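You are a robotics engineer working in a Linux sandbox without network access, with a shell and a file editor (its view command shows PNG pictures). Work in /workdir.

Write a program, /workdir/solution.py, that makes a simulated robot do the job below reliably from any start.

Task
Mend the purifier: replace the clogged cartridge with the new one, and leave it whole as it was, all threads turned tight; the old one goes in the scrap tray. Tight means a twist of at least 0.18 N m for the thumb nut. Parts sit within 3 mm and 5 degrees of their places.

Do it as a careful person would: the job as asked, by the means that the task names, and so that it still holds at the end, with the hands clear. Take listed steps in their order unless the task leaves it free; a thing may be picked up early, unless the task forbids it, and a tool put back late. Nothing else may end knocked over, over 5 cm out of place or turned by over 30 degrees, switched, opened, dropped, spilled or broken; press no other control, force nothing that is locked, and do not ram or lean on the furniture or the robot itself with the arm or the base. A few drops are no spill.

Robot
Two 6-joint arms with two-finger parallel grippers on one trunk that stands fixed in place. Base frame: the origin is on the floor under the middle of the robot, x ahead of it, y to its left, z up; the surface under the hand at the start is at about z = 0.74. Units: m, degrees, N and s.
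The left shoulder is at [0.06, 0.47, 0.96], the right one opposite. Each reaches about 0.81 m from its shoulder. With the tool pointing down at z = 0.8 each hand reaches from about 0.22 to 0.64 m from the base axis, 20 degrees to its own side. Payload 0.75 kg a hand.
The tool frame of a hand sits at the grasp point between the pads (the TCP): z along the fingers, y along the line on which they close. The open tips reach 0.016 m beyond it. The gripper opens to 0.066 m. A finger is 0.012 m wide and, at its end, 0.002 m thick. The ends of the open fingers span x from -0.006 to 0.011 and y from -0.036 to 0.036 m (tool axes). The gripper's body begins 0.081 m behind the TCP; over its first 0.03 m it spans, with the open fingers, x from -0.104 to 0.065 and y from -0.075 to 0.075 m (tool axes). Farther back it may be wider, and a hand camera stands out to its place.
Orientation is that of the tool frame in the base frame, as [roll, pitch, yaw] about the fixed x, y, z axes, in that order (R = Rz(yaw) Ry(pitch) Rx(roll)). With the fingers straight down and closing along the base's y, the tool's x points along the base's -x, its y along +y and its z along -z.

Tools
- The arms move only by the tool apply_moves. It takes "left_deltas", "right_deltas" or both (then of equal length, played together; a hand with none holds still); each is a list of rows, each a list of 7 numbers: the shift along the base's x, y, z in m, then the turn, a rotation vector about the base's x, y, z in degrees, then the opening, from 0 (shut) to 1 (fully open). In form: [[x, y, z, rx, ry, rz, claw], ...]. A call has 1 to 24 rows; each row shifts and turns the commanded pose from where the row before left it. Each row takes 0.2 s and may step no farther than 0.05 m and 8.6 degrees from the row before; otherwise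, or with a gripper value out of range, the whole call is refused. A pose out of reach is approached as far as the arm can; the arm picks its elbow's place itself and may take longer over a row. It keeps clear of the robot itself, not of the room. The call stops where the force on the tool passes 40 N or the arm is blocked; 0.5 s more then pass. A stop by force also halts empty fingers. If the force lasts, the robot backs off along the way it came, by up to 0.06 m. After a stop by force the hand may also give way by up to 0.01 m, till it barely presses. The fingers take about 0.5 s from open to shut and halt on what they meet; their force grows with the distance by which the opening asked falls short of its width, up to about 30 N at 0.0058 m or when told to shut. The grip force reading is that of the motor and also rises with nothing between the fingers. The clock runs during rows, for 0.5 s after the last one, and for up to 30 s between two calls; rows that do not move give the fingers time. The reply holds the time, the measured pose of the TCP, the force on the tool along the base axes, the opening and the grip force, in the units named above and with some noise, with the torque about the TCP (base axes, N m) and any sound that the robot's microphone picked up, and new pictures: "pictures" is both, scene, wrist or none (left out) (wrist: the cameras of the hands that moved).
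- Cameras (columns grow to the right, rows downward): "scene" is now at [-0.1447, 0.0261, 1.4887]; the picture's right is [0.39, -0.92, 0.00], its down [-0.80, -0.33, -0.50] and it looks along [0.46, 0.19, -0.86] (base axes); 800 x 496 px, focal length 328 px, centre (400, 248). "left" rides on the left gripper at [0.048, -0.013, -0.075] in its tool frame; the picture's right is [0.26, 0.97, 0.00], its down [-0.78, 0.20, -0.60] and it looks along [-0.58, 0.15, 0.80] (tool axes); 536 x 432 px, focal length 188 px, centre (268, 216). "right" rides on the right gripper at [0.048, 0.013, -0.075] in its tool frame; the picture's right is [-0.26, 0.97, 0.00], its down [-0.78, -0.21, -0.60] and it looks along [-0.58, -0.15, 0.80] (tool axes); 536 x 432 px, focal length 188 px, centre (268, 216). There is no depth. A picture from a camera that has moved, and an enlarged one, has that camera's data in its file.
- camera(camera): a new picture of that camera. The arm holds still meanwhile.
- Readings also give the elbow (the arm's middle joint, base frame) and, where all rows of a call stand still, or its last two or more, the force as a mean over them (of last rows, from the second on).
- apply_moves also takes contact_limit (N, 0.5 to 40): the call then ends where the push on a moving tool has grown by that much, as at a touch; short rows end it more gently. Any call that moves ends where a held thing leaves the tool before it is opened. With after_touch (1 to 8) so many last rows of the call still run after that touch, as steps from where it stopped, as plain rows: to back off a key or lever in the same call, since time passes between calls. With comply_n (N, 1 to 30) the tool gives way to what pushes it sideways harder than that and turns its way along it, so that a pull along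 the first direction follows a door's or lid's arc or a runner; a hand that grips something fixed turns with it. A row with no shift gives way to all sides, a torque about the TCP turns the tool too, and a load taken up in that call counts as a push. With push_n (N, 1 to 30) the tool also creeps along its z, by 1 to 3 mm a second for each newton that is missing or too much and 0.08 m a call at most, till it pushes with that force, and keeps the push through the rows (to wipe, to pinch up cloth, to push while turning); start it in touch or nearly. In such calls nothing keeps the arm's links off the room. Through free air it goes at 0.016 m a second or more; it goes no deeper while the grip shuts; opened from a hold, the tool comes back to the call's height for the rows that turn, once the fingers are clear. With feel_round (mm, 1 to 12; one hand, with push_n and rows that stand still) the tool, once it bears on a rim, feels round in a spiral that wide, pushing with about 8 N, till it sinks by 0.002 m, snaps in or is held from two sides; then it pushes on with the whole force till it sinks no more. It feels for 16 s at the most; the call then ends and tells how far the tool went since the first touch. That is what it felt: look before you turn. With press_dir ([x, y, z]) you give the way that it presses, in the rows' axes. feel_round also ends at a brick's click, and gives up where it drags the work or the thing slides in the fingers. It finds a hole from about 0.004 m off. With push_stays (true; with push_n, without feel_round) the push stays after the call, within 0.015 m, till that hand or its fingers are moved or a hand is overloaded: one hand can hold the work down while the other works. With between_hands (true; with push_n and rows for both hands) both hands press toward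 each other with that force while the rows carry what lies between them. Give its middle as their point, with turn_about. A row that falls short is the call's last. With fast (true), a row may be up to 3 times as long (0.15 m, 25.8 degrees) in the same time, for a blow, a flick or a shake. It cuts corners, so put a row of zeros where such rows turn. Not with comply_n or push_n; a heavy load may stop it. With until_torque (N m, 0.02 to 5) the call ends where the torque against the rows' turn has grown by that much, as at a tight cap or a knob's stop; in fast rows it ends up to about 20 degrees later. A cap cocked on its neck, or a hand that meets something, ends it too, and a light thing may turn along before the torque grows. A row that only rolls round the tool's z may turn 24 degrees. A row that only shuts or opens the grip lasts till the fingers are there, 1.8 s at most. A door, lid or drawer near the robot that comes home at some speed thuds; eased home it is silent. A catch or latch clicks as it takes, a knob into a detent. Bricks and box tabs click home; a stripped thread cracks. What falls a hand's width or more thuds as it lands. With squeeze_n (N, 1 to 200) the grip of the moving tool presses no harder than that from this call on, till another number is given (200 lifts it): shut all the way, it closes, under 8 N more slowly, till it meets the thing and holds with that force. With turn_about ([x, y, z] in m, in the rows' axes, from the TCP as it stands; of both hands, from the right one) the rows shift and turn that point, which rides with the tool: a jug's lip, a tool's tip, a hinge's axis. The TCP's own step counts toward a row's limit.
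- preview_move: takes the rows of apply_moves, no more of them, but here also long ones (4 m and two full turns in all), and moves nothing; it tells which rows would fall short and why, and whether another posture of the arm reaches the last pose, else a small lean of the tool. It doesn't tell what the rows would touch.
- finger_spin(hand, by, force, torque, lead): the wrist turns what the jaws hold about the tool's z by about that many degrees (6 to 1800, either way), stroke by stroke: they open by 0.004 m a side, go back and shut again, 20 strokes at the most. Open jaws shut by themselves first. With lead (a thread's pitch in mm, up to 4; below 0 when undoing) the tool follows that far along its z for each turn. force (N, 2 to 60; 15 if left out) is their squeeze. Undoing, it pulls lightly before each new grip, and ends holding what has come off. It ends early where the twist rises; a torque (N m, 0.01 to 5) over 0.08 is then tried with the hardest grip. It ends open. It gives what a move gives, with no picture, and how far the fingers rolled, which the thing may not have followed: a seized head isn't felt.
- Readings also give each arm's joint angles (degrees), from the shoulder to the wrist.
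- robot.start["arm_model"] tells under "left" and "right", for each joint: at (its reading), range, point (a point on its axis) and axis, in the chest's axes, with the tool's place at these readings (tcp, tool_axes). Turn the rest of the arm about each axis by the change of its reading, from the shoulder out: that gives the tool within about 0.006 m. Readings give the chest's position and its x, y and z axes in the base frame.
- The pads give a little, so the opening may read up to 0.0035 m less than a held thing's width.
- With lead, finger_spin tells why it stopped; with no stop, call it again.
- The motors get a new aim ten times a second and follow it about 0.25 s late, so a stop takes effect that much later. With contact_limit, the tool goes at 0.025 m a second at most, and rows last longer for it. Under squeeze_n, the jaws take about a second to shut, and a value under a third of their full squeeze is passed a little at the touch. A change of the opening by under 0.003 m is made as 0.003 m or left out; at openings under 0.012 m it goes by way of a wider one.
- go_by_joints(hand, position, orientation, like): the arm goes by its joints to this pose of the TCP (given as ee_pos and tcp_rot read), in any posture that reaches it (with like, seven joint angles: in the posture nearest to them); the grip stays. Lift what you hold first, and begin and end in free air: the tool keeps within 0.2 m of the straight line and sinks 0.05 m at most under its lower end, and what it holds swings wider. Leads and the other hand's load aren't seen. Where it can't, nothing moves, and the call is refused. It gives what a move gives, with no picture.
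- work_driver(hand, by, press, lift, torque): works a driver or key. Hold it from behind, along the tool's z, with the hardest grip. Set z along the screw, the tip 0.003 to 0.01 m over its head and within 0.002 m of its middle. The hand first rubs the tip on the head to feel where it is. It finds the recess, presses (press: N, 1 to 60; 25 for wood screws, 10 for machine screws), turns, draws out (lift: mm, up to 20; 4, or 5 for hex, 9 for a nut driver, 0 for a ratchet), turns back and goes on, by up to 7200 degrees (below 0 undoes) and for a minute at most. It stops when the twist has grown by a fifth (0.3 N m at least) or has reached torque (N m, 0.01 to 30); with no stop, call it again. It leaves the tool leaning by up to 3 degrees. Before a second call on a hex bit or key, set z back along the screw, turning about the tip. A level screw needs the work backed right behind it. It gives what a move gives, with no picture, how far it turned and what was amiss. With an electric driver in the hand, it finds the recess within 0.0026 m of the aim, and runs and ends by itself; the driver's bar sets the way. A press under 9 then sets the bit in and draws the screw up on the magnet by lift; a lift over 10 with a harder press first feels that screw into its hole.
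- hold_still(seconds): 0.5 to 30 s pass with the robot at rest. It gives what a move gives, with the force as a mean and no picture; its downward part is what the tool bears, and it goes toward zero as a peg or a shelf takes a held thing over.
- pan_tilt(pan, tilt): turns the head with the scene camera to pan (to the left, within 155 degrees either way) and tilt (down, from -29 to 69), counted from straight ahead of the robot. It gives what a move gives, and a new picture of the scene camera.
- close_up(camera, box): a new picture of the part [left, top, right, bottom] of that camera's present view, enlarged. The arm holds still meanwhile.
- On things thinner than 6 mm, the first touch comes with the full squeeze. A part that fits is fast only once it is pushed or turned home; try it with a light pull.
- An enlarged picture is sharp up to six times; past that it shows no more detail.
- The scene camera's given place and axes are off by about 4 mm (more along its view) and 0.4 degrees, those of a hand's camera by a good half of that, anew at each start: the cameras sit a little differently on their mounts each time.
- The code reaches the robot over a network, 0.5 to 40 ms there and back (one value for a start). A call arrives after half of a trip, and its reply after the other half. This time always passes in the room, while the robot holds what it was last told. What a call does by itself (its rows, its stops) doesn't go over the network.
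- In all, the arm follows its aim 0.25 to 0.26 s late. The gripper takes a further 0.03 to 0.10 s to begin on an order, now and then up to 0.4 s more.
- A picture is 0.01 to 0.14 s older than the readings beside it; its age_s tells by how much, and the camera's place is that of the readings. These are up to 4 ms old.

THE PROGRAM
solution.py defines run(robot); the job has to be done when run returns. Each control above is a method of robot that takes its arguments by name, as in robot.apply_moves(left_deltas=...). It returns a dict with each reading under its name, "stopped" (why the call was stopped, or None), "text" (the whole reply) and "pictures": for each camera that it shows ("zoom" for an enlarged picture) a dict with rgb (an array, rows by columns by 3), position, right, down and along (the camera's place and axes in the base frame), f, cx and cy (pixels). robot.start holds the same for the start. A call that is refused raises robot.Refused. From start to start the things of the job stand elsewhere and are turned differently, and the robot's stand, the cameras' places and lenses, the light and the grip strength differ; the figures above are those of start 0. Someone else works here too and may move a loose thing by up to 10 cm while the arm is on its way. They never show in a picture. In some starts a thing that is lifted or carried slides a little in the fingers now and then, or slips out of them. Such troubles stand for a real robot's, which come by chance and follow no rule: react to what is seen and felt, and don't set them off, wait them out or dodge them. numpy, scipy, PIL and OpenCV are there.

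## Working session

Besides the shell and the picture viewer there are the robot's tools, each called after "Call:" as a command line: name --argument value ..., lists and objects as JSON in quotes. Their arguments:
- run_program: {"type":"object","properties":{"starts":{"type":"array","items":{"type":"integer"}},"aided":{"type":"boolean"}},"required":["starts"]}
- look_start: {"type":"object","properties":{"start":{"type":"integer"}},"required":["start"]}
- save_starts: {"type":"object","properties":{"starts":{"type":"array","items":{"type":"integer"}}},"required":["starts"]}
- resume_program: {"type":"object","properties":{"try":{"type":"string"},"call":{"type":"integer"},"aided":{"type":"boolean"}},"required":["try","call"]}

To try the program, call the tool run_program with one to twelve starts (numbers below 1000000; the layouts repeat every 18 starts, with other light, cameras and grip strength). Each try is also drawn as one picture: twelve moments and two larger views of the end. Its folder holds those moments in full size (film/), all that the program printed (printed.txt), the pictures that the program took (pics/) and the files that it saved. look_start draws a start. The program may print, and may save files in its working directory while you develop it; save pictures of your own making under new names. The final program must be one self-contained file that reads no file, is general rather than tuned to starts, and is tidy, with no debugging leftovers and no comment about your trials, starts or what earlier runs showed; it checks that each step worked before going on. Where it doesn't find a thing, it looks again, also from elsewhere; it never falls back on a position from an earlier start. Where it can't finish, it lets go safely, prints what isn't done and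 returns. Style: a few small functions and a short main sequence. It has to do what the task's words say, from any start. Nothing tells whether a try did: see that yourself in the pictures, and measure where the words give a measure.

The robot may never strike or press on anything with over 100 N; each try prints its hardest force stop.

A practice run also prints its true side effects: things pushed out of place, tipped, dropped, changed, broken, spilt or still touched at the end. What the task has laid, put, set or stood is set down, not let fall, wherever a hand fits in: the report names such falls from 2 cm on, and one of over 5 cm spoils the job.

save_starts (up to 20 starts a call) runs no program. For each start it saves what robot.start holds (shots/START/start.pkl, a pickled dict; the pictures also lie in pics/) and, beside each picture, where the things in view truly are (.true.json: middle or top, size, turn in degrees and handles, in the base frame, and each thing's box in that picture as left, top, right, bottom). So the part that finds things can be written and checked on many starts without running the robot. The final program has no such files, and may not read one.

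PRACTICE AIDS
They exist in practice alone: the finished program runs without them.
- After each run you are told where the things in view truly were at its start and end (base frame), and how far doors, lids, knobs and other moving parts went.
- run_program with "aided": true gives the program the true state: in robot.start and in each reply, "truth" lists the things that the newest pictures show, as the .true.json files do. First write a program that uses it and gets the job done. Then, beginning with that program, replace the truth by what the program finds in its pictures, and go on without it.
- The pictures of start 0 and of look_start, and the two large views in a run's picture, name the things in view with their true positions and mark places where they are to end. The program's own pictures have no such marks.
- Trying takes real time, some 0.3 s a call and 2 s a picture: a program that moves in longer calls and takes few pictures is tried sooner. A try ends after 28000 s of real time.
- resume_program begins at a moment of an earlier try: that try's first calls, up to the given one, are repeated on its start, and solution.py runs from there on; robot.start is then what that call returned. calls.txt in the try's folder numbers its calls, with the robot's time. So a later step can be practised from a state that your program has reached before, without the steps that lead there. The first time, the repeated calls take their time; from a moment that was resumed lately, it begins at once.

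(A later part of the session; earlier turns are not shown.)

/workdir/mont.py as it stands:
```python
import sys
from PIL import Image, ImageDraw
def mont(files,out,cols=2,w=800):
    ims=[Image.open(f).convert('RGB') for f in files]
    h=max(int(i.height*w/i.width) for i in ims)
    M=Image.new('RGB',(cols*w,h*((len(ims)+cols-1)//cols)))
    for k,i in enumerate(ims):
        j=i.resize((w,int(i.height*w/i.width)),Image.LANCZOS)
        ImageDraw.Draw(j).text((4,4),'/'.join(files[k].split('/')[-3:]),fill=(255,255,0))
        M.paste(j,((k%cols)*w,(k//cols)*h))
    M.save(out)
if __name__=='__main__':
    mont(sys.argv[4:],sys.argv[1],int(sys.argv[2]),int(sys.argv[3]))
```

```bash
cd /workdir; grep -v -E '^(right_|left_|chest|clock|left joints)' runs/007_start7/out.txt | cut -c1-330 | head -70
```

```text
   #1 apply_moves t=2.1 r p=[0.2478, -0.3516, 1.0541] F=[2.3, 2.3, 1.3] w=0.066 g=0.1   
   #2 apply_moves t=4.5 l p=[0.333, 0.1593, 0.9773] F=[0.5, 0.0, 1.9] w=0.066 g=0.0   
   #3 close_up {'camera': 'left', 'box': [178, 126, 357, 270]}
cam 0.8498454647337458 [ 0.0455 -0.0122 -0.0747] [ 0.0485 -0.0125 -0.0749]
   #4 apply_moves t=6.0 l p=[0.3965, 0.1498, 0.9479] F=[-3.0, 3.8, -0.7] w=0.066 g=0.0   
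   #5 close_up {'camera': 'left', 'box': [86, 70, 354, 286]}
0.6339710313845098 [0.4025 0.0916 0.7343] [-0.0241 -0.0164  0.9996]
   #6 apply_moves t=7.7 l p=[0.3354, 0.0946, 0.9479] F=[-2.6, 4.0, -0.7] w=0.066 g=0.1   
   #7 close_up {'camera': 'left', 'box': [158, 87, 426, 303]}
0.7397313319854275 [0.4079 0.0875 0.7393] [-0.0228 -0.0373  0.999 ]
   #8 apply_moves t=9.2 l p=[0.3958, 0.0937, 0.9284] F=[-4.3, 4.1, -1.8] w=0.066 g=0.0   
   #9 close_up {'camera': 'left', 'box': [128, 49, 396, 265]}
0.7646219114469834 [0.4061 0.0906 0.7378] [-0.0236 -0.0389  0.999 ]
[0.3979 0.0747 0.7393] [ 0.1268  0.1594 -0.5463  2.4984 -0.4914  2.9413]
   #10 apply_moves t=10.4 l p=[0.4019, 0.0836, 0.9177] F=[-4.1, 4.6, -0.3] w=0.066 g=0.1   
   #11 close_up {'camera': 'left', 'box': [136, 42, 404, 258]}
aim 0.7578098178244769 [0.3979 0.0739 0.7403] [-0.0023  0.0005  1.    ]
   #12 apply_moves t=11.4 l p=[0.4022, 0.0835, 0.918] F=[-4.3, 5.2, -1.3] w=0.0451 g=0.1   
   #13 apply_moves t=12.3 l p=[0.4019, 0.0849, 0.8888] F=[0.7, -0.5, 1.9] w=0.0451 g=0.1   
   #14 apply_moves t=13.2 l p=[0.4021, 0.0838, 0.8892] F=[-4.1, 5.1, 1.0] w=0.0451 g=0.1   
   #15 close_up {'camera': 'left', 'box': [134, 58, 402, 274]}
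   #16 finger_spin t=87.9 l p=[0.4024, 0.0823, 0.8956] F=[0.6, -1.3, -0.2] w=0.0655 g=0.0   
fingers rolled: -511.0
strokes: 5
   #17 close_up {'camera': 'left', 'box': [134, 55, 402, 271]}
   #18 finger_spin t=164.5 l p=[0.4019, 0.0852, 0.8926] F=[1.3, -0.9, 0.5] w=0.0658 g=0.0   
fingers rolled: -360.0
strokes: 5
   #19 close_up {'camera': 'left', 'box': [134, 52, 402, 268]}
   #20 finger_spin t=281.8 l p=[0.4033, 0.0829, 0.8875] F=[3.2, -4.7, -0.1] w=0.0658 g=0.0   
fingers rolled: -629.0
strokes: 5
   #21 close_up {'camera': 'left', 'box': [135, 58, 403, 274]}
   #22 finger_spin t=373.5 l p=[0.3954, 0.0821, 0.8901] F=[-3.0, 3.5, -1.2] w=0.0655 g=0.0   
fingers rolled: -334.0
strokes: 6
   #23 close_up {'camera': 'left', 'box': [143, 64, 411, 280]}
   #24 apply_moves t=375.4 l p=[0.3924, 0.0852, 0.8947] F=[-2.6, 2.4, -19.7] w=0.0262 g=32.2   
   #25 close_up {'camera': 'left', 'box': [138, 70, 406, 286]}
   #26 apply_moves t=377.0 l p=[0.3108, 0.1989, 0.8997] F=[2.3, -3.2, -11.5] w=0.0262 g=32.3   
   #27 apply_moves t=378.1 l p=[0.3137, 0.1948, 0.8913] F=[-3.8, 4.0, 0.3] w=0.0255 g=30.2 stopped in row 3 (left hand): the force on the tool passed its limit at 58 N (the readings are from after the stop); the commanded pose is now the measured one  
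   #28 apply_moves t=379.0 l p=[0.3135, 0.1949, 0.8912] F=[-3.9, 3.8, -0.1] w=0.0255 g=30.2 stopped in row 3 (left hand): the force on the tool passed its limit at 48 N (the readings are from after the stop); the commanded pose is now the measured one  
   #29 close_up {'camera': 'left', 'box': [140, 13, 408, 229]}
   #30 apply_moves t=380.4 l p=[0.3133, 0.195, 0.8911] F=[-3.0, 2.8, -1.8] w=0.0255 g=29.6 stopped in row 5 (left hand): the force on the tool passed its limit at 52 N (the readings are from after the stop); the commanded pose is now the measured one  
down [ 0.0004 -0.0039  0.1525]
   #31 apply_moves t=381.3 l p=[0.313, 0.1948, 0.891] F=[-0.5, 0.9, 0.3] w=0.0455 g=0.0   
open [ 0.0001 -0.0041  0.1524]
   #32 apply_moves t=382.5 l p=[0.3149, 0.1937, 0.8889] F=[-2.4, 1.7, 5.2] w=0.0455 g=0.4 stopped in row 4 (left hand): the force on the tool passed its limit at 47 N (the readings are from after the stop); the commanded pose is now the measured one  
   #33 close_up {'camera': 'left', 'box': [142, 9, 410, 225]}
   #34 apply_moves t=383.6 l p=[0.314, 0.1988, 0.9365] F=[-0.1, 0.1, -2.6] w=0.0455 g=0.0   
   #35 apply_moves t=384.5 l p=[0.3139, 0.1989, 0.9378] F=[0.4, 1.0, -1.9] w=0.066 g=0.1   
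   #36 apply_moves t=386.2 l p=[0.4025, 0.0836, 0.9233] F=[-4.2, 5.4, -1.1] w=0.066 g=0.1   
   #37 close_up {'camera': 'left', 'box': [134, 41, 402, 257]}
   #38 apply_moves t=387.2 l p=[0.4024, 0.0839, 0.8988] F=[1.0, -0.6, 0.9] w=0.066 g=0.0   
   #39 apply_moves t=388.1 l p=[0.4035, 0.0821, 0.9009] F=[0.1, -1.3, -1.1] w=0.066 g=0.1   
   #40 apply_moves t=389.0 l p=[0.402, 0.0836, 0.8972] F=[3.2, -4.7, -0.1] w=0.066 g=0.0   
   #41 apply_moves t=389.9 l p=[0.403, 0.0829, 0.9008] F=[-0.7, 0.2, -2.0] w=0.066 g=0.1   
   #42 apply_moves t=392.1 l p=[0.4007, 0.0842, 0.8633] F=[1.3, -1.1, 1.5] w=0.066 g=0.1   
at [-0.0013  0.0009  0.1241]
   #43 close_up {'camera': 'left', 'box': [134, 82, 402, 298]}
   #44 apply_moves t=393.2 l p=[0.4002, 0.0848, 0.8615] F=[0.6, -1.2, 1.4] w=0.0 g=25.7   
   #45 close_up {'camera': 'left', 'box': [134, 86, 402, 302]}
   #46 apply_moves t=395.1 l p=[0.403, 0.0824, 0.9027] F=[0.0, 0.6, -3.4] w=0.0 g=26.1   
up [ 0.0007 -0.001   0.1636]
   #47 apply_moves t=397.1 l p=[0.4037, 0.0815, 0.9484] F=[0.5, -0.5, -1.5] w=0.0 g=25.7   
up [ 0.0011 -0.0018  0.2093]
   #48 apply_moves t=399.0 l p=[0.4044, 0.0817, 0.9932] F=[-0.1, 0.5, -2.3] w=0.0 g=25.4   
up [ 0.0016 -0.0014  0.2541]
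   #49 close_up {'camera': 'left', 'box': [134, 18, 402, 234]}
   #50 apply_moves t=400.5 l p=[0.5126, 0.1508, 0.9985] F=[-7.0, 5.0, -3.1] w=0.0 g=25.8   
```

```bash
cd /workdir; grep -A32 '#16 finger' runs/007_start7/out.txt | grep -v '^right' | cut -c1-600; cd runs/007_start7/pics; ls | head -40 | tr '\n' ' '; F=($(ls *zoom.png)); python3 /workdir/mont.py /tmp/a.png 3 480 ${F[@]:1:9}
```

```text
   #16 finger_spin t=87.9 l p=[0.4024, 0.0823, 0.8956] F=[0.6, -1.3, -0.2] w=0.0655 g=0.0   
clock: 87.9
left_ee_pos: [0.4024, 0.0823, 0.8956]
left_tcp_rot: [-178.5, 2.0, -82.8]
left_wrist_force: [0.6, -1.3, -0.2]
left_mean force: [-0.08, -0.2, -0.02]
left_moment: [0.08, 0.04, -0.02]
left_width: 0.0655
left_grasp_force: 0.0
left_joint angles: [49.5, 37.0, 0.0, 66.2, -2.4, 77.6, 147.1]
left_elbow: [0.2079, 0.297, 1.1639]
chest position: [-0.0002, -0.0002, 0.9602]
chest axes: [[1.0, 0.0, 0.0], [0.0, 1.0, 0.0], [0.0, 0.0, 1.0]]
fingers rolled: -511.0
strokes: 5
   #17 close_up {'camera': 'left', 'box': [134, 55, 402, 271]}
   #18 finger_spin t=164.5 l p=[0.4019, 0.0852, 0.8926] F=[1.3, -0.9, 0.5] w=0.0658 g=0.0   
clock: 164.5
left_ee_pos: [0.4019, 0.0852, 0.8926]
left_tcp_rot: [-179.1, 2.6, -84.9]
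left_wrist_force: [1.3, -0.9, 0.5]
left_mean force: [0.29, -0.57, -0.07]
left_moment: [0.06, 0.04, -0.01]
left_width: 0.0658
000_left.json 000_left.png 000_right.json 000_right.png 000_scene.json 000_scene.png 003_zoom.json 003_zoom.png 006_zoom.json 006_zoom.png 008_zoom.json 008_zoom.png 010_zoom.json 010_zoom.png 012_zoom.json 012_zoom.png 017_zoom.json 017_zoom.png 020_zoom.json 020_zoom.png 023_zoom.json 023_zoom.png 026_zoom.json 026_zoom.png 029_zoom.json 029_zoom.png 031_zoom.json 031_zoom.png 035_zoom.json 035_zoom.png 039_zoom.json 039_zoom.png 043_zoom.json 043_zoom.png 049_zoom.json 049_zoom.png 052_zoom.json 052_zoom.png 056_zoom.json 056_zoom.png 
```

View /tmp/a.png

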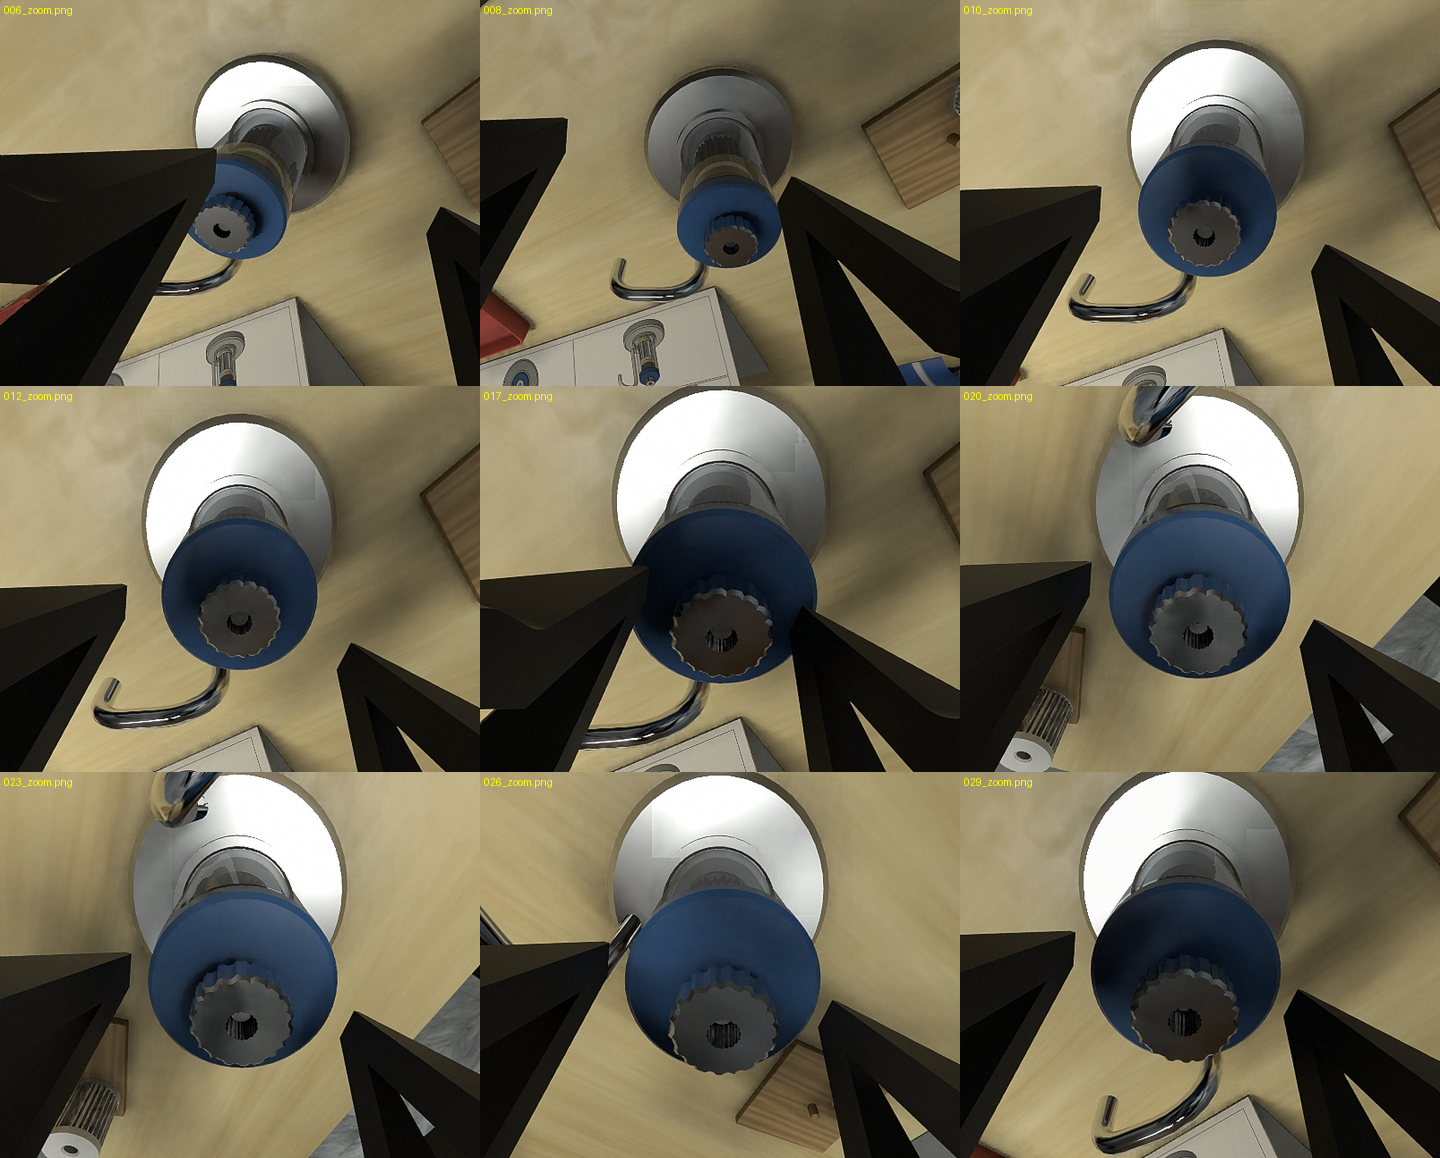

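```bash
cd /workdir; ls; cat part1.py; cat part2.py; cat harness.py; cat tail.py
```

```text
dev
harness.py
mont.py
part1.py
part2.py
pics
runs
shots
solution.py
start0
tail.py
"""Replace the clogged cartridge of a water purifier, guided by the hand cameras."""
import cv2
import numpy as np
from scipy import ndimage
from scipy.optimize import least_squares
from scipy.spatial import ConvexHull
from scipy.spatial.transform import Rotation

UP = np.array([0.0, 0.0, 1.0])
JOINTS = [0, 1, 3, 4, 5, 6]
FRICTION = np.radians([0.07, 0.62, 0.48, 0.05, 0.18, 0.08])
OPEN = 0.066


def unit(v):
    return v / np.linalg.norm(v, axis=-1, keepdims=True)


def turn(rotvec):
    return Rotation.from_rotvec(rotvec).as_matrix()


def rotvec(R):
    return Rotation.from_matrix(R).as_rotvec()


def tool_axes(heading, lean=0.0):
    """Fingers down, camera behind them as seen along the heading, tips leaning forward."""
    return Rotation.from_euler("yz", [-lean, heading]).as_matrix() @ np.diag([-1.0, 1.0, -1.0])


def camera_axes(picture):
    return turn(rotvec(np.stack([picture["right"], picture["down"], picture["along"]], 1)))


class Arm:
    """One arm, moved in true coordinates: its readings plus calibrated joint offsets."""

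    def __init__(self, robot, side):
        self.robot, self.side = robot, side
        self.sign = 1 if side == "left" else -1
        model, chest = robot.start["arm_model"][side], np.array(robot.start["chest position"])
        self.axes = unit(np.array(model["axis"])[JOINTS])
        self.points = np.array(model["point"])[JOINTS] + chest
        self.home = np.radians(model["at"])[JOINTS]
        self.limits = np.radians(model["range"])[JOINTS]
        self.home_pose = np.array(model["tcp"]) + chest, turn(rotvec(np.array(model["tool_axes"]).T))
        self.offsets, self.lag, self.claw = np.zeros(6), np.zeros(6), 1.0
        self.note(robot.start)
        p, R = self.fk(self.read)[:2]
        picture = robot.start["pictures"][side]
        self.given_eye, self.eye_axes = (picture["position"] - p) @ R, R.T @ camera_axes(picture)
        self.eye = self.given_eye

    def fk(self, q):
        """Tool position, tool axes and Jacobian at these joint angles."""
        R, t, axes, points = np.eye(3), np.zeros(3), [], []
        for axis, point, r in zip(self.axes, self.points, turn(self.axes * (q - self.home)[:, None])):
            axes.append(R @ axis)
            points.append(R @ point + t)
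            R, t = R @ r, t + R @ (point - r @ point)
        p = R @ self.home_pose[0] + t
        return p, R @ self.home_pose[1], np.r_[np.cross(axes, p - np.array(points)).T, np.transpose(axes)]

    def ik(self, p, R, q):
        for _ in range(40):
            here, axes, J = self.fk(q)
            step = np.linalg.solve(J.T @ J + 2e-5 * np.eye(6), J.T @ np.r_[p - here, rotvec(R @ axes.T)])
            q = q + step / max(1.0, np.abs(step).max() / 0.3)
            q[2] = max(q[2], np.radians(6))
            if np.abs(step).max() < 1e-5:
                break
        return q

    def note(self, reply):
        self.reply, self.width = reply, reply[self.side + "_width"]
        R = Rotation.from_euler("xyz", reply[self.side + "_tcp_rot"], degrees=True).as_matrix()
        self.read = self.ik(np.array(reply[self.side + "_ee_pos"]), R,
                            np.radians(reply[self.side + "_joint angles"])[JOINTS])

    @property
    def pose(self):
        return self.fk(self.read + self.offsets)[:2]

    def move(self, p, R, step=0.035, rest=1, touch=False, **options):
        """Go in a straight line, leading each joint by its friction so that none hangs back."""
        p0, R0 = self.pose
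        spin = rotvec(R @ R0.T)
        count = int(np.clip(np.ceil(max(np.linalg.norm(p - p0) / step, np.linalg.norm(spin) / 0.11)), 1, 60))
        start = q = self.read
        lag, rows = self.lag, []
        aim = self.fk(q + lag)
        for share in np.arange(1, count + 1) / count:
            new = self.ik(p0 + share * (p - p0), turn(share * spin) @ R0, q + self.offsets) - self.offsets
            way = np.sign(new - q) * (np.abs(new - q) * count > 6e-4)
            lag = np.where(way == 0, 0.8 * np.clip(lag, -FRICTION, FRICTION), way * FRICTION)
            q, before, aim = new, aim, self.fk(new + lag)
            rows.append([*(aim[0] - before[0]), *np.degrees(rotvec(aim[1] @ before[1].T)), self.claw])
        rows += [[0, 0, 0, 0, 0, 0, self.claw]] * rest
        self.play(rows, **options)
        way = np.sign(self.read - start) * (np.abs(self.read - start) > 0.008)
        seen = q + lag - self.read
        usual = np.where(way == 0, np.clip(seen, -FRICTION, FRICTION), way * FRICTION)
        self.lag = seen if touch else 0.6 * usual + 0.4 * seen
        if self.reply["stopped"]:
            self.lag = np.zeros(6)
        return not self.reply["stopped"]

    def play(self, rows, **options):
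        for first in range(0, len(rows), 24):
            some = np.array(rows[first:first + 24], float).tolist()
            self.note(self.robot.apply_moves(**{self.side + "_deltas": some}, **options))
            if self.reply["stopped"]:
                break

    def settle(self, p, R, within=0.001, tries=5):
        """Move, and correct until the readings say that the tool is there."""
        for _ in range(tries):
            self.move(p, R)
            if np.linalg.norm((self.pose[0] - p) * [1, 1, 0.5]) < within:
                return True
        return False

    def grip(self, width, **options):
        self.claw = float(np.clip(width / OPEN, 0, 1))
        self.play([[0, 0, 0, 0, 0, 0, self.claw]], **options)

    def look(self, at=None, zoom=2.0):
        """A picture of the hand camera, enlarged about these points if there are any."""
        if at is None:
            return View(self, self.robot.camera(camera=self.side)["pictures"][self.side])
        whole = self.robot.start["pictures"][self.side]
        p, R = self.pose
        seen = (np.atleast_2d(at) - p - R @ self.eye) @ R @ self.eye_axes
        uv = seen[:, :2] / seen[:, 2:] * whole["f"] + [whole["cx"], whole["cy"]]
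        size = np.array(whole["rgb"].shape[1::-1])
        half = size / zoom / 2
        middle = np.clip((uv.min(0) + uv.max(0)) / 2, half, size - half)
        box = np.r_[middle - half, middle + half].round().astype(int).tolist()
        return View(self, self.robot.close_up(camera=self.side, box=box)["pictures"]["zoom"])


class View:
    """A hand camera's picture, with the camera's calibrated place."""

    def __init__(self, arm, picture):
        self.arm, self.rgb, self.width = arm, picture["rgb"], arm.width
        self.f, self.centre = picture["f"], np.array([picture["cx"], picture["cy"]]) - 0.5
        R = camera_axes(picture) @ arm.eye_axes.T
        self.read = arm.ik(picture["position"] - R @ arm.given_eye, R, arm.read)
        self.place()
        self.log = np.log(cv2.GaussianBlur(self.rgb.astype(np.float32), (0, 0), 1.0) + 15)
        self.slopes = [cv2.Sobel(self.log, -1, *order) / 8 for order in ((1, 0), (0, 1))]

    def place(self):
        self.tcp, self.tool = self.arm.fk(self.read + self.arm.offsets)[:2]
        self.eye, self.axes = self.tcp + self.tool @ self.arm.eye, self.tool @ self.arm.eye_axes

    def pixel(self, X):
        seen = (X - self.eye) @ self.axes
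        return seen[..., :2] / np.maximum(seen[..., 2:], 1e-3) * self.f + self.centre

    def sample(self, image, uv):
        uv = uv.astype(np.float32)
        return cv2.remap(image, uv[..., 0], uv[..., 1], cv2.INTER_LINEAR)

    def edge(self, uv, normal):
        """Colour change across an edge, for rows of pixels with one normal to a row."""
        gx, gy = (self.sample(slope, uv) for slope in self.slopes)
        return np.linalg.norm(gx * normal[:, None, :1] + gy * normal[:, None, 1:], axis=-1)

    def shows(self, X):
        """Which points lie in the picture and not behind a finger."""
        uv = self.pixel(X)
        shown = np.all((uv > 3) & (uv < np.array(self.rgb.shape[1::-1]) - 4), axis=-1)
        for side in (1, -1):
            start, end = (((P - self.tcp) @ self.tool) * [1, side, 1] - [0, self.width / 2, 0] for P in (X, self.eye))
            a, b = (P @ FINGER_PLANES[:, :3].T + FINGER_PLANES[:, 3] - 0.0008 for P in (start, end))
            share = a / (a - b + 1e-12)
            enter = np.where(a > b, share, 0).max(-1).clip(0)
            leave = np.where(a < b, share, 1).min(-1)
            shown &= enter >= leave
        return shown


FINGER = np.array([(8.7, 0, 16), (-1, 0, 16), (8.7, 2.6, 16), (-1, 2.6, 16), (-26, 6, -50), (-26, 30, -50),
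                   (22, 6, -45), (22, 29, -45), (33, 6, -55), (33, 30, -55), (-26, 6, -74), (22, 6, -72),
                   (-26, 34, -74), (22, 34, -72)]) / 1000
FINGER_PLANES = ConvexHull(FINGER).equations


class Shape:
    """A round thing: solid cylinders (radius, foot, top) and the rims (radius, height) that show as edges."""

    def __init__(self, solids, rims, sides=()):
        self.solids, self.rims, self.sides = (np.array(rows, float) / 1000 for rows in (solids, rims, sides))

    def hides(self, P, eye):
        d = eye - P
        hidden = np.zeros(len(P), bool)
        for radius, foot, top in self.solids:
            t0, t1 = np.sort([(foot + 2e-4 - P[:, 2]) / d[:, 2], (top - 2e-4 - P[:, 2]) / d[:, 2]], 0).clip(0, 1)
            t = np.clip(-(P * d)[:, :2].sum(1) / (d * d)[:, :2].sum(1), t0, t1)
            hidden |= (t1 > t0) & (np.linalg.norm((P + t[:, None] * d)[:, :2], axis=1) < radius - 2e-4)
        return hidden

    def outline(self, eye):
        """Points and directions of the edges that show from this eye, in the thing's own axes."""
        P, T = [], []
        for radius, height in self.rims:
            a = np.linspace(0, 2 * np.pi, int(24 + radius * 2500), endpoint=False)
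            P.append(np.c_[radius * np.cos(a), radius * np.sin(a), 0 * a + height])
            T.append(np.c_[-np.sin(a), np.cos(a), 0 * a])
        for radius, foot, top in self.sides:
            z = np.arange(foot + 0.001, top, 0.003)
            for a in np.arctan2(eye[1], eye[0]) + np.array([1, -1]) * np.arccos(min(1, radius / np.hypot(*eye[:2]))):
                P.append(np.c_[0 * z + radius * np.cos(a), 0 * z + radius * np.sin(a), z])
                T.append(np.tile(UP, (len(z), 1)))
        P, T = np.concatenate(P), np.concatenate(T)
        keep = ~self.hides(P, eye)
        return P[keep], T[keep]


def trace(view, shape, p, R, cover=None):
    """The shape's visible edge points at this pose, their pixels and their normals in the picture."""
    P, T = shape.outline((view.eye - p) @ R)
    X, T = P @ R.T + p, T @ R.T
    keep = view.shows(X)
    if cover:
        keep &= ~cover[0].hides((X - cover[1]) @ cover[2], (view.eye - cover[1]) @ cover[2])
    return with_normals(view, X[keep], T[keep])


def with_normals(view, X, T):
    uv = view.pixel(X)
    along = unit(view.pixel(X + 1e-4 * T) - uv + 1e-12)
    return X, uv, np.c_[-along[:, 1], along[:, 0]]


def best_shifts(view, uv, normal, reach, count=1):
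    """The shifts in the picture, in pixels, that lay these edge points best on real edges."""
    steps = np.arange(-reach, reach + 0.1, 2.0)
    shifts = np.stack(np.meshgrid(steps, steps), -1).reshape(-1, 2)
    strength = view.edge(uv[:, None] + shifts, normal)
    score = (strength / (strength + 0.04)).mean(0).reshape(len(steps), -1)
    score = (score * (score == ndimage.maximum_filter(score, 5))).ravel()
    return shifts[np.argsort(-score)[:count]]


def edge_offsets(view, uv, normal, spread):
    """How far the nearest real edge lies from each point, and how much to trust it."""
    steps = np.arange(-2.5 * spread - 1, 2.5 * spread + 1.1, 0.5)
    strength = view.edge(uv[:, None] + steps[:, None] * normal[:, None], normal)
    a, b, c = strength[:, :-2], strength[:, 1:-1], strength[:, 2:]
    peak = (b > a) & (b >= c)
    offset = np.where(peak, steps[1:-1] + 0.25 * (a - c) / np.minimum(a - 2 * b + c, -1e-9), 0)
    weight = peak * b ** 2 / (b ** 2 + 0.03 ** 2) * np.exp(-0.5 * (offset / spread) ** 2)
    weight /= np.maximum(weight.sum(1, keepdims=True), 1)
    return (weight * offset).sum(1) / (weight.sum(1) + 1e-9), weight.sum(1)


def refine(view, shape, p, R, slack, cover=None):
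    """Pull a pose onto the picture's edges; slack is how far its place and tilt may be off."""
    p0, R0 = p, R
    for spread in (5, 4, 3, 3, 2, 2, 1.5, 1, 1, 1):
        X, uv, normal = trace(view, shape, p, R, cover)
        if len(X) < 20:
            return 0.0, p0, R0
        offset, weight = edge_offsets(view, uv, normal, spread)
        moves = list(np.eye(3)) + [np.cross(axis, X - p) for axis in R.T[:2]]
        J = np.stack([((view.pixel(X + 1e-5 * move) - uv) * normal).sum(1) / 1e-5 for move in moves], 1)
        gone = np.r_[p - p0, (rotvec(R @ R0.T) @ R)[:2]]
        A = J.T * weight / spread ** 2
        step = np.linalg.solve(A @ J + np.diag(slack ** -2.0), A @ offset - gone / slack ** 2)
        p, R = p + step[:3], turn(R[:, :2] @ step[3:]) @ R
    return weight.mean(), p, R


def fit(view, shape, p, R=np.eye(3), reach=0.01, depth=0.003, tilt=0.001, cover=None):
    """Quality, foot point and axes of a shape that stands within reach of this pose."""
    X, uv, normal = trace(view, shape, p, R, cover)
    if len(X) < 20:
        return 0.0, p, R
    ray = X.mean(0) - view.eye
    scale = ray @ view.axes[:, 2] / view.f
    slack = np.array([0.02, 0.02, depth, tilt, tilt])
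    fits = []
    for shift in best_shifts(view, uv, normal, min(reach / scale, 80), 3):
        moved = ray + view.axes[:, :2] @ shift * scale
        fits.append(refine(view, shape, p + moved * ray[2] / moved[2] - ray, R, slack, cover))
    return max(fits, key=lambda found: found[0])


def calibrate_camera(arm):
    """Find where the camera sits on the hand, from the outlines of the open fingertips."""
    p, R = arm.pose
    view = arm.look(p + 0.008 * R[:, 2], 3.0)
    lines = [((8.7, 0, 16), (-9.6, 0, 0)), ((-0.9, 0, 16), (-7.8, 2.1, -22)), ((8.7, 2.6, 16), (4.5, 9.3, -22))]
    share = np.linspace(0.08, 0.92, 14)[:, None]
    P = np.concatenate([((a + share * d) / 1000 + [0, arm.width / 2, 0]) * [1, s, 1] for s in (1, -1) for a, d in lines])
    T = np.repeat([unit(np.multiply(d, [1, s, 1])) for s in (1, -1) for _, d in lines], len(share), 0)
    for spread in (0, 10, 6, 4, 3, 2, 1.5, 1):
        X, uv, normal = with_normals(view, P @ view.tool.T + view.tcp, T @ view.tool.T)
        if spread:
            offset, weight = edge_offsets(view, uv, normal, spread)
            weight = weight * view.edge((uv + offset[:, None] * normal)[:, None], normal)[:, 0].clip(0, 0.1) * 10
        else:
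            offset, weight = normal @ best_shifts(view, uv, normal, 40)[0], np.ones(len(X))
        J = np.stack([((view.pixel(X - 1e-5 * axis) - uv) * normal).sum(1) / 1e-5 for axis in view.tool.T], 1)
        arm.eye = arm.eye + np.linalg.solve(J.T * weight @ J + np.eye(3) * 1e5, J.T * weight @ offset)
        view.place()
    return weight.mean()


def calibrate_joints(arm, sights):
    """Find the joint offsets under which all these sights show one upright purifier on the table."""
    seen = [(view.read, (p + 0.13 * R[:, 2] - view.tcp) @ view.tool, R[:, 2] @ view.tool) for view, p, R in sights]

    def misfit(x):
        errors = [x[:6] / np.radians([1.0, 1.0, 1.0, 3.0, 3.0, 3.0]), [(x[8] - TABLE) / 0.003]]
        for read, top, axis in seen:
            p, R = arm.fk(read + x[:6])[:2]
            errors += [(p + R @ top - x[6:] - 0.13 * UP) / 0.0004, (R @ axis)[:2] / 0.002]
        return np.concatenate(errors)

    x = least_squares(misfit, np.r_[arm.offsets, sights[0][1]], loss="soft_l1", x_scale=0.01).x
    arm.offsets = x[:6]
    return x[6:]


TABLE = 0.74
BASE = Shape([(62, 0, 19), (59, 0, 22), (35, 22, 30)], [(62, 19), (59, 22)])
WHOLE = Shape([(62, 0, 19), (59, 0, 22), (29, 22, 130.5), (27.5, 130, 132), (14, 137, 147)],
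              [(62, 19), (59, 22), (29, 122), (29, 130.5), (4.2, 147)], [(29, 122, 130.5)])


import pickle, json, time
np.set_printoptions(precision=4,suppress=True,linewidth=170)
OUT=open('out.txt','w')
def say(*a):
    print(*a,file=OUT); OUT.flush()
class Spy:
    def __init__(s,robot): s.r=robot; s.start=robot.start; s.Refused=robot.Refused; s.n=0; s.truth=robot.start.get('truth')
    def __getattr__(s,name):
        def f(**kw):
            r=getattr(s.r,name)(**kw); s.n+=1
            if r.get('truth'): s.truth=r['truth']
            side=kw.get('hand') or ('left' if 'left_deltas' in kw else 'right' if 'right_deltas' in kw else None)
            if side:
                extra=r['text'].split('clock:')[0].strip()
                say(f"   #{s.n} {name} t={r['clock']} {side[0]} p={r[side+'_ee_pos']} F={r[side+'_wrist_force']} w={r[side+'_width']} g={r[side+'_grasp_force']}",r['stopped'] or '',extra if extra not in('done','') else '',[(k,v) for k,v in r.items() if 'sound' in k] or '')
            else: say(f"   #{s.n} {name}",kw)
            return r
        return f
VIEWS=[]
_init=View.__init__
def _view(s,arm,pic):
    _init(s,arm,pic); s.n=arm.robot.n
    VIEWS.append(dict(n=s.n,side=arm.side,pic=pic,width=arm.width,offsets=arm.offsets.copy(),eye=arm.eye.copy(),read=s.read,truth=arm.robot.truth))
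View.__init__=_view
def dump(robot):
    pickle.dump((VIEWS,robot.start),open('views.pkl','wb'))

def run(robot):
    robot=Spy(robot)
    try: go(robot)
    finally: dump(robot)
def go(robot):
    T={t['name']:t for t in robot.start['truth']}
    c=np.array(T['thumb nut']['centre']); c[2]=TABLE
    a=Arm(robot,'left'); b=Arm(robot,'right')
    b.move(np.array([.25,-.35,1.05]),tool_axes(0))
    H=np.radians(T['thumb nut']['yaw']+70); u=np.array([np.cos(H),np.sin(H),0]); v=np.cross(UP,u); R=tool_axes(H)
    a.move(c-u*.1+UP*.24,R); say('cam',calibrate_camera(a),a.eye,a.given_eye)
    S=[]
    for du,dv,dz in((-.05,.04,.21),(-.05,-.04,.21),(-.01,0,.19)):
        a.move(c+u*du+v*dv+UP*dz,R,rest=2); w=a.look([c,c+UP*.15]); q,p,Q=fit(w,WHOLE,c,reach=.025,depth=.02,tilt=.1); say(q,p,Q[:,2]); S.append((w,p,Q))
    c=calibrate_joints(a,S); say(c,np.degrees(a.offsets))
    def aim(z,shape):
        a.settle(c+UP*z,R); w=a.look([c,c+UP*.15]); q,p,Q=fit(w,shape,c,reach=.004,tilt=.02 if shape is WHOLE else .001); say('aim',q,p,Q[:,2]); return p+Q[:,2]*.13-UP*.13
    c=aim(.18,WHOLE); a.grip(.045)
    a.settle(c+UP*.1505,R,.0008); a.look([c,c+UP*.15])
    for k in range(4):
        r=robot.finger_spin(hand='left',by=-1080,lead=-1.5); a.note(r); say(r['text']); a.look([c,c+UP*.15])
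        if a.width<.029: break
    a.claw=0; a.lag*=0
    spots=[np.array([x,y,TABLE]) for x,y in((.31,.19),(.52,.13),(.31,.30),(.39,.25),(.38,.36))]
    def park(k,hold,wide):
        a.look([c,c+UP*.15]); s=spots[k]; Rs=tool_axes(-.6)
        a.move(np.r_[s[:2],a.pose[0][2]],Rs); a.settle(s+UP*(hold+.015),Rs,.002,2); a.look(s+UP*hold/2)
        a.move(s+UP*(hold-.003),Rs,step=.005,touch=True); say('down',a.pose[0]-s); a.grip(wide); say('open',a.pose[0]-s)
        a.move(s+UP*(hold+.05),Rs,step=.01); a.look(s+UP*hold/2); a.move(s+UP*.2,Rs)
    a.move(a.pose[0]+UP*.025,R,step=.005); park(0,.0185,.045)
    def take(z,wide,lift):
        a.grip(wide); a.move(c+UP*.19,R); a.look([c,c+UP*.15]); a.settle(c+UP*(z+.04),R); a.move(c+UP*z,R,step=.006); say('at',a.pose[0]-c); a.look([c,c+UP*.15]); a.grip(0); a.look([c,c+UP*.15])
        for h in np.linspace(0,lift,4)[1:]: a.move(c+UP*(z+h),R,step=.008); say('up',a.pose[0]-c)
    take(.122,.066,.132); park(1,.100,.066)
    take(.120,.054,.06); park(2,.022,.054)
    take(.108,.05,.065); park(3,.018,.05)
    take(.085,.054,.125); park(4,.055,.054)
    a.move(c+UP*.19,R); a.look([c,c+UP*.15]);a.move(c+UP*.17-u*.04,R); a.look([c,c+UP*.15],2)
```

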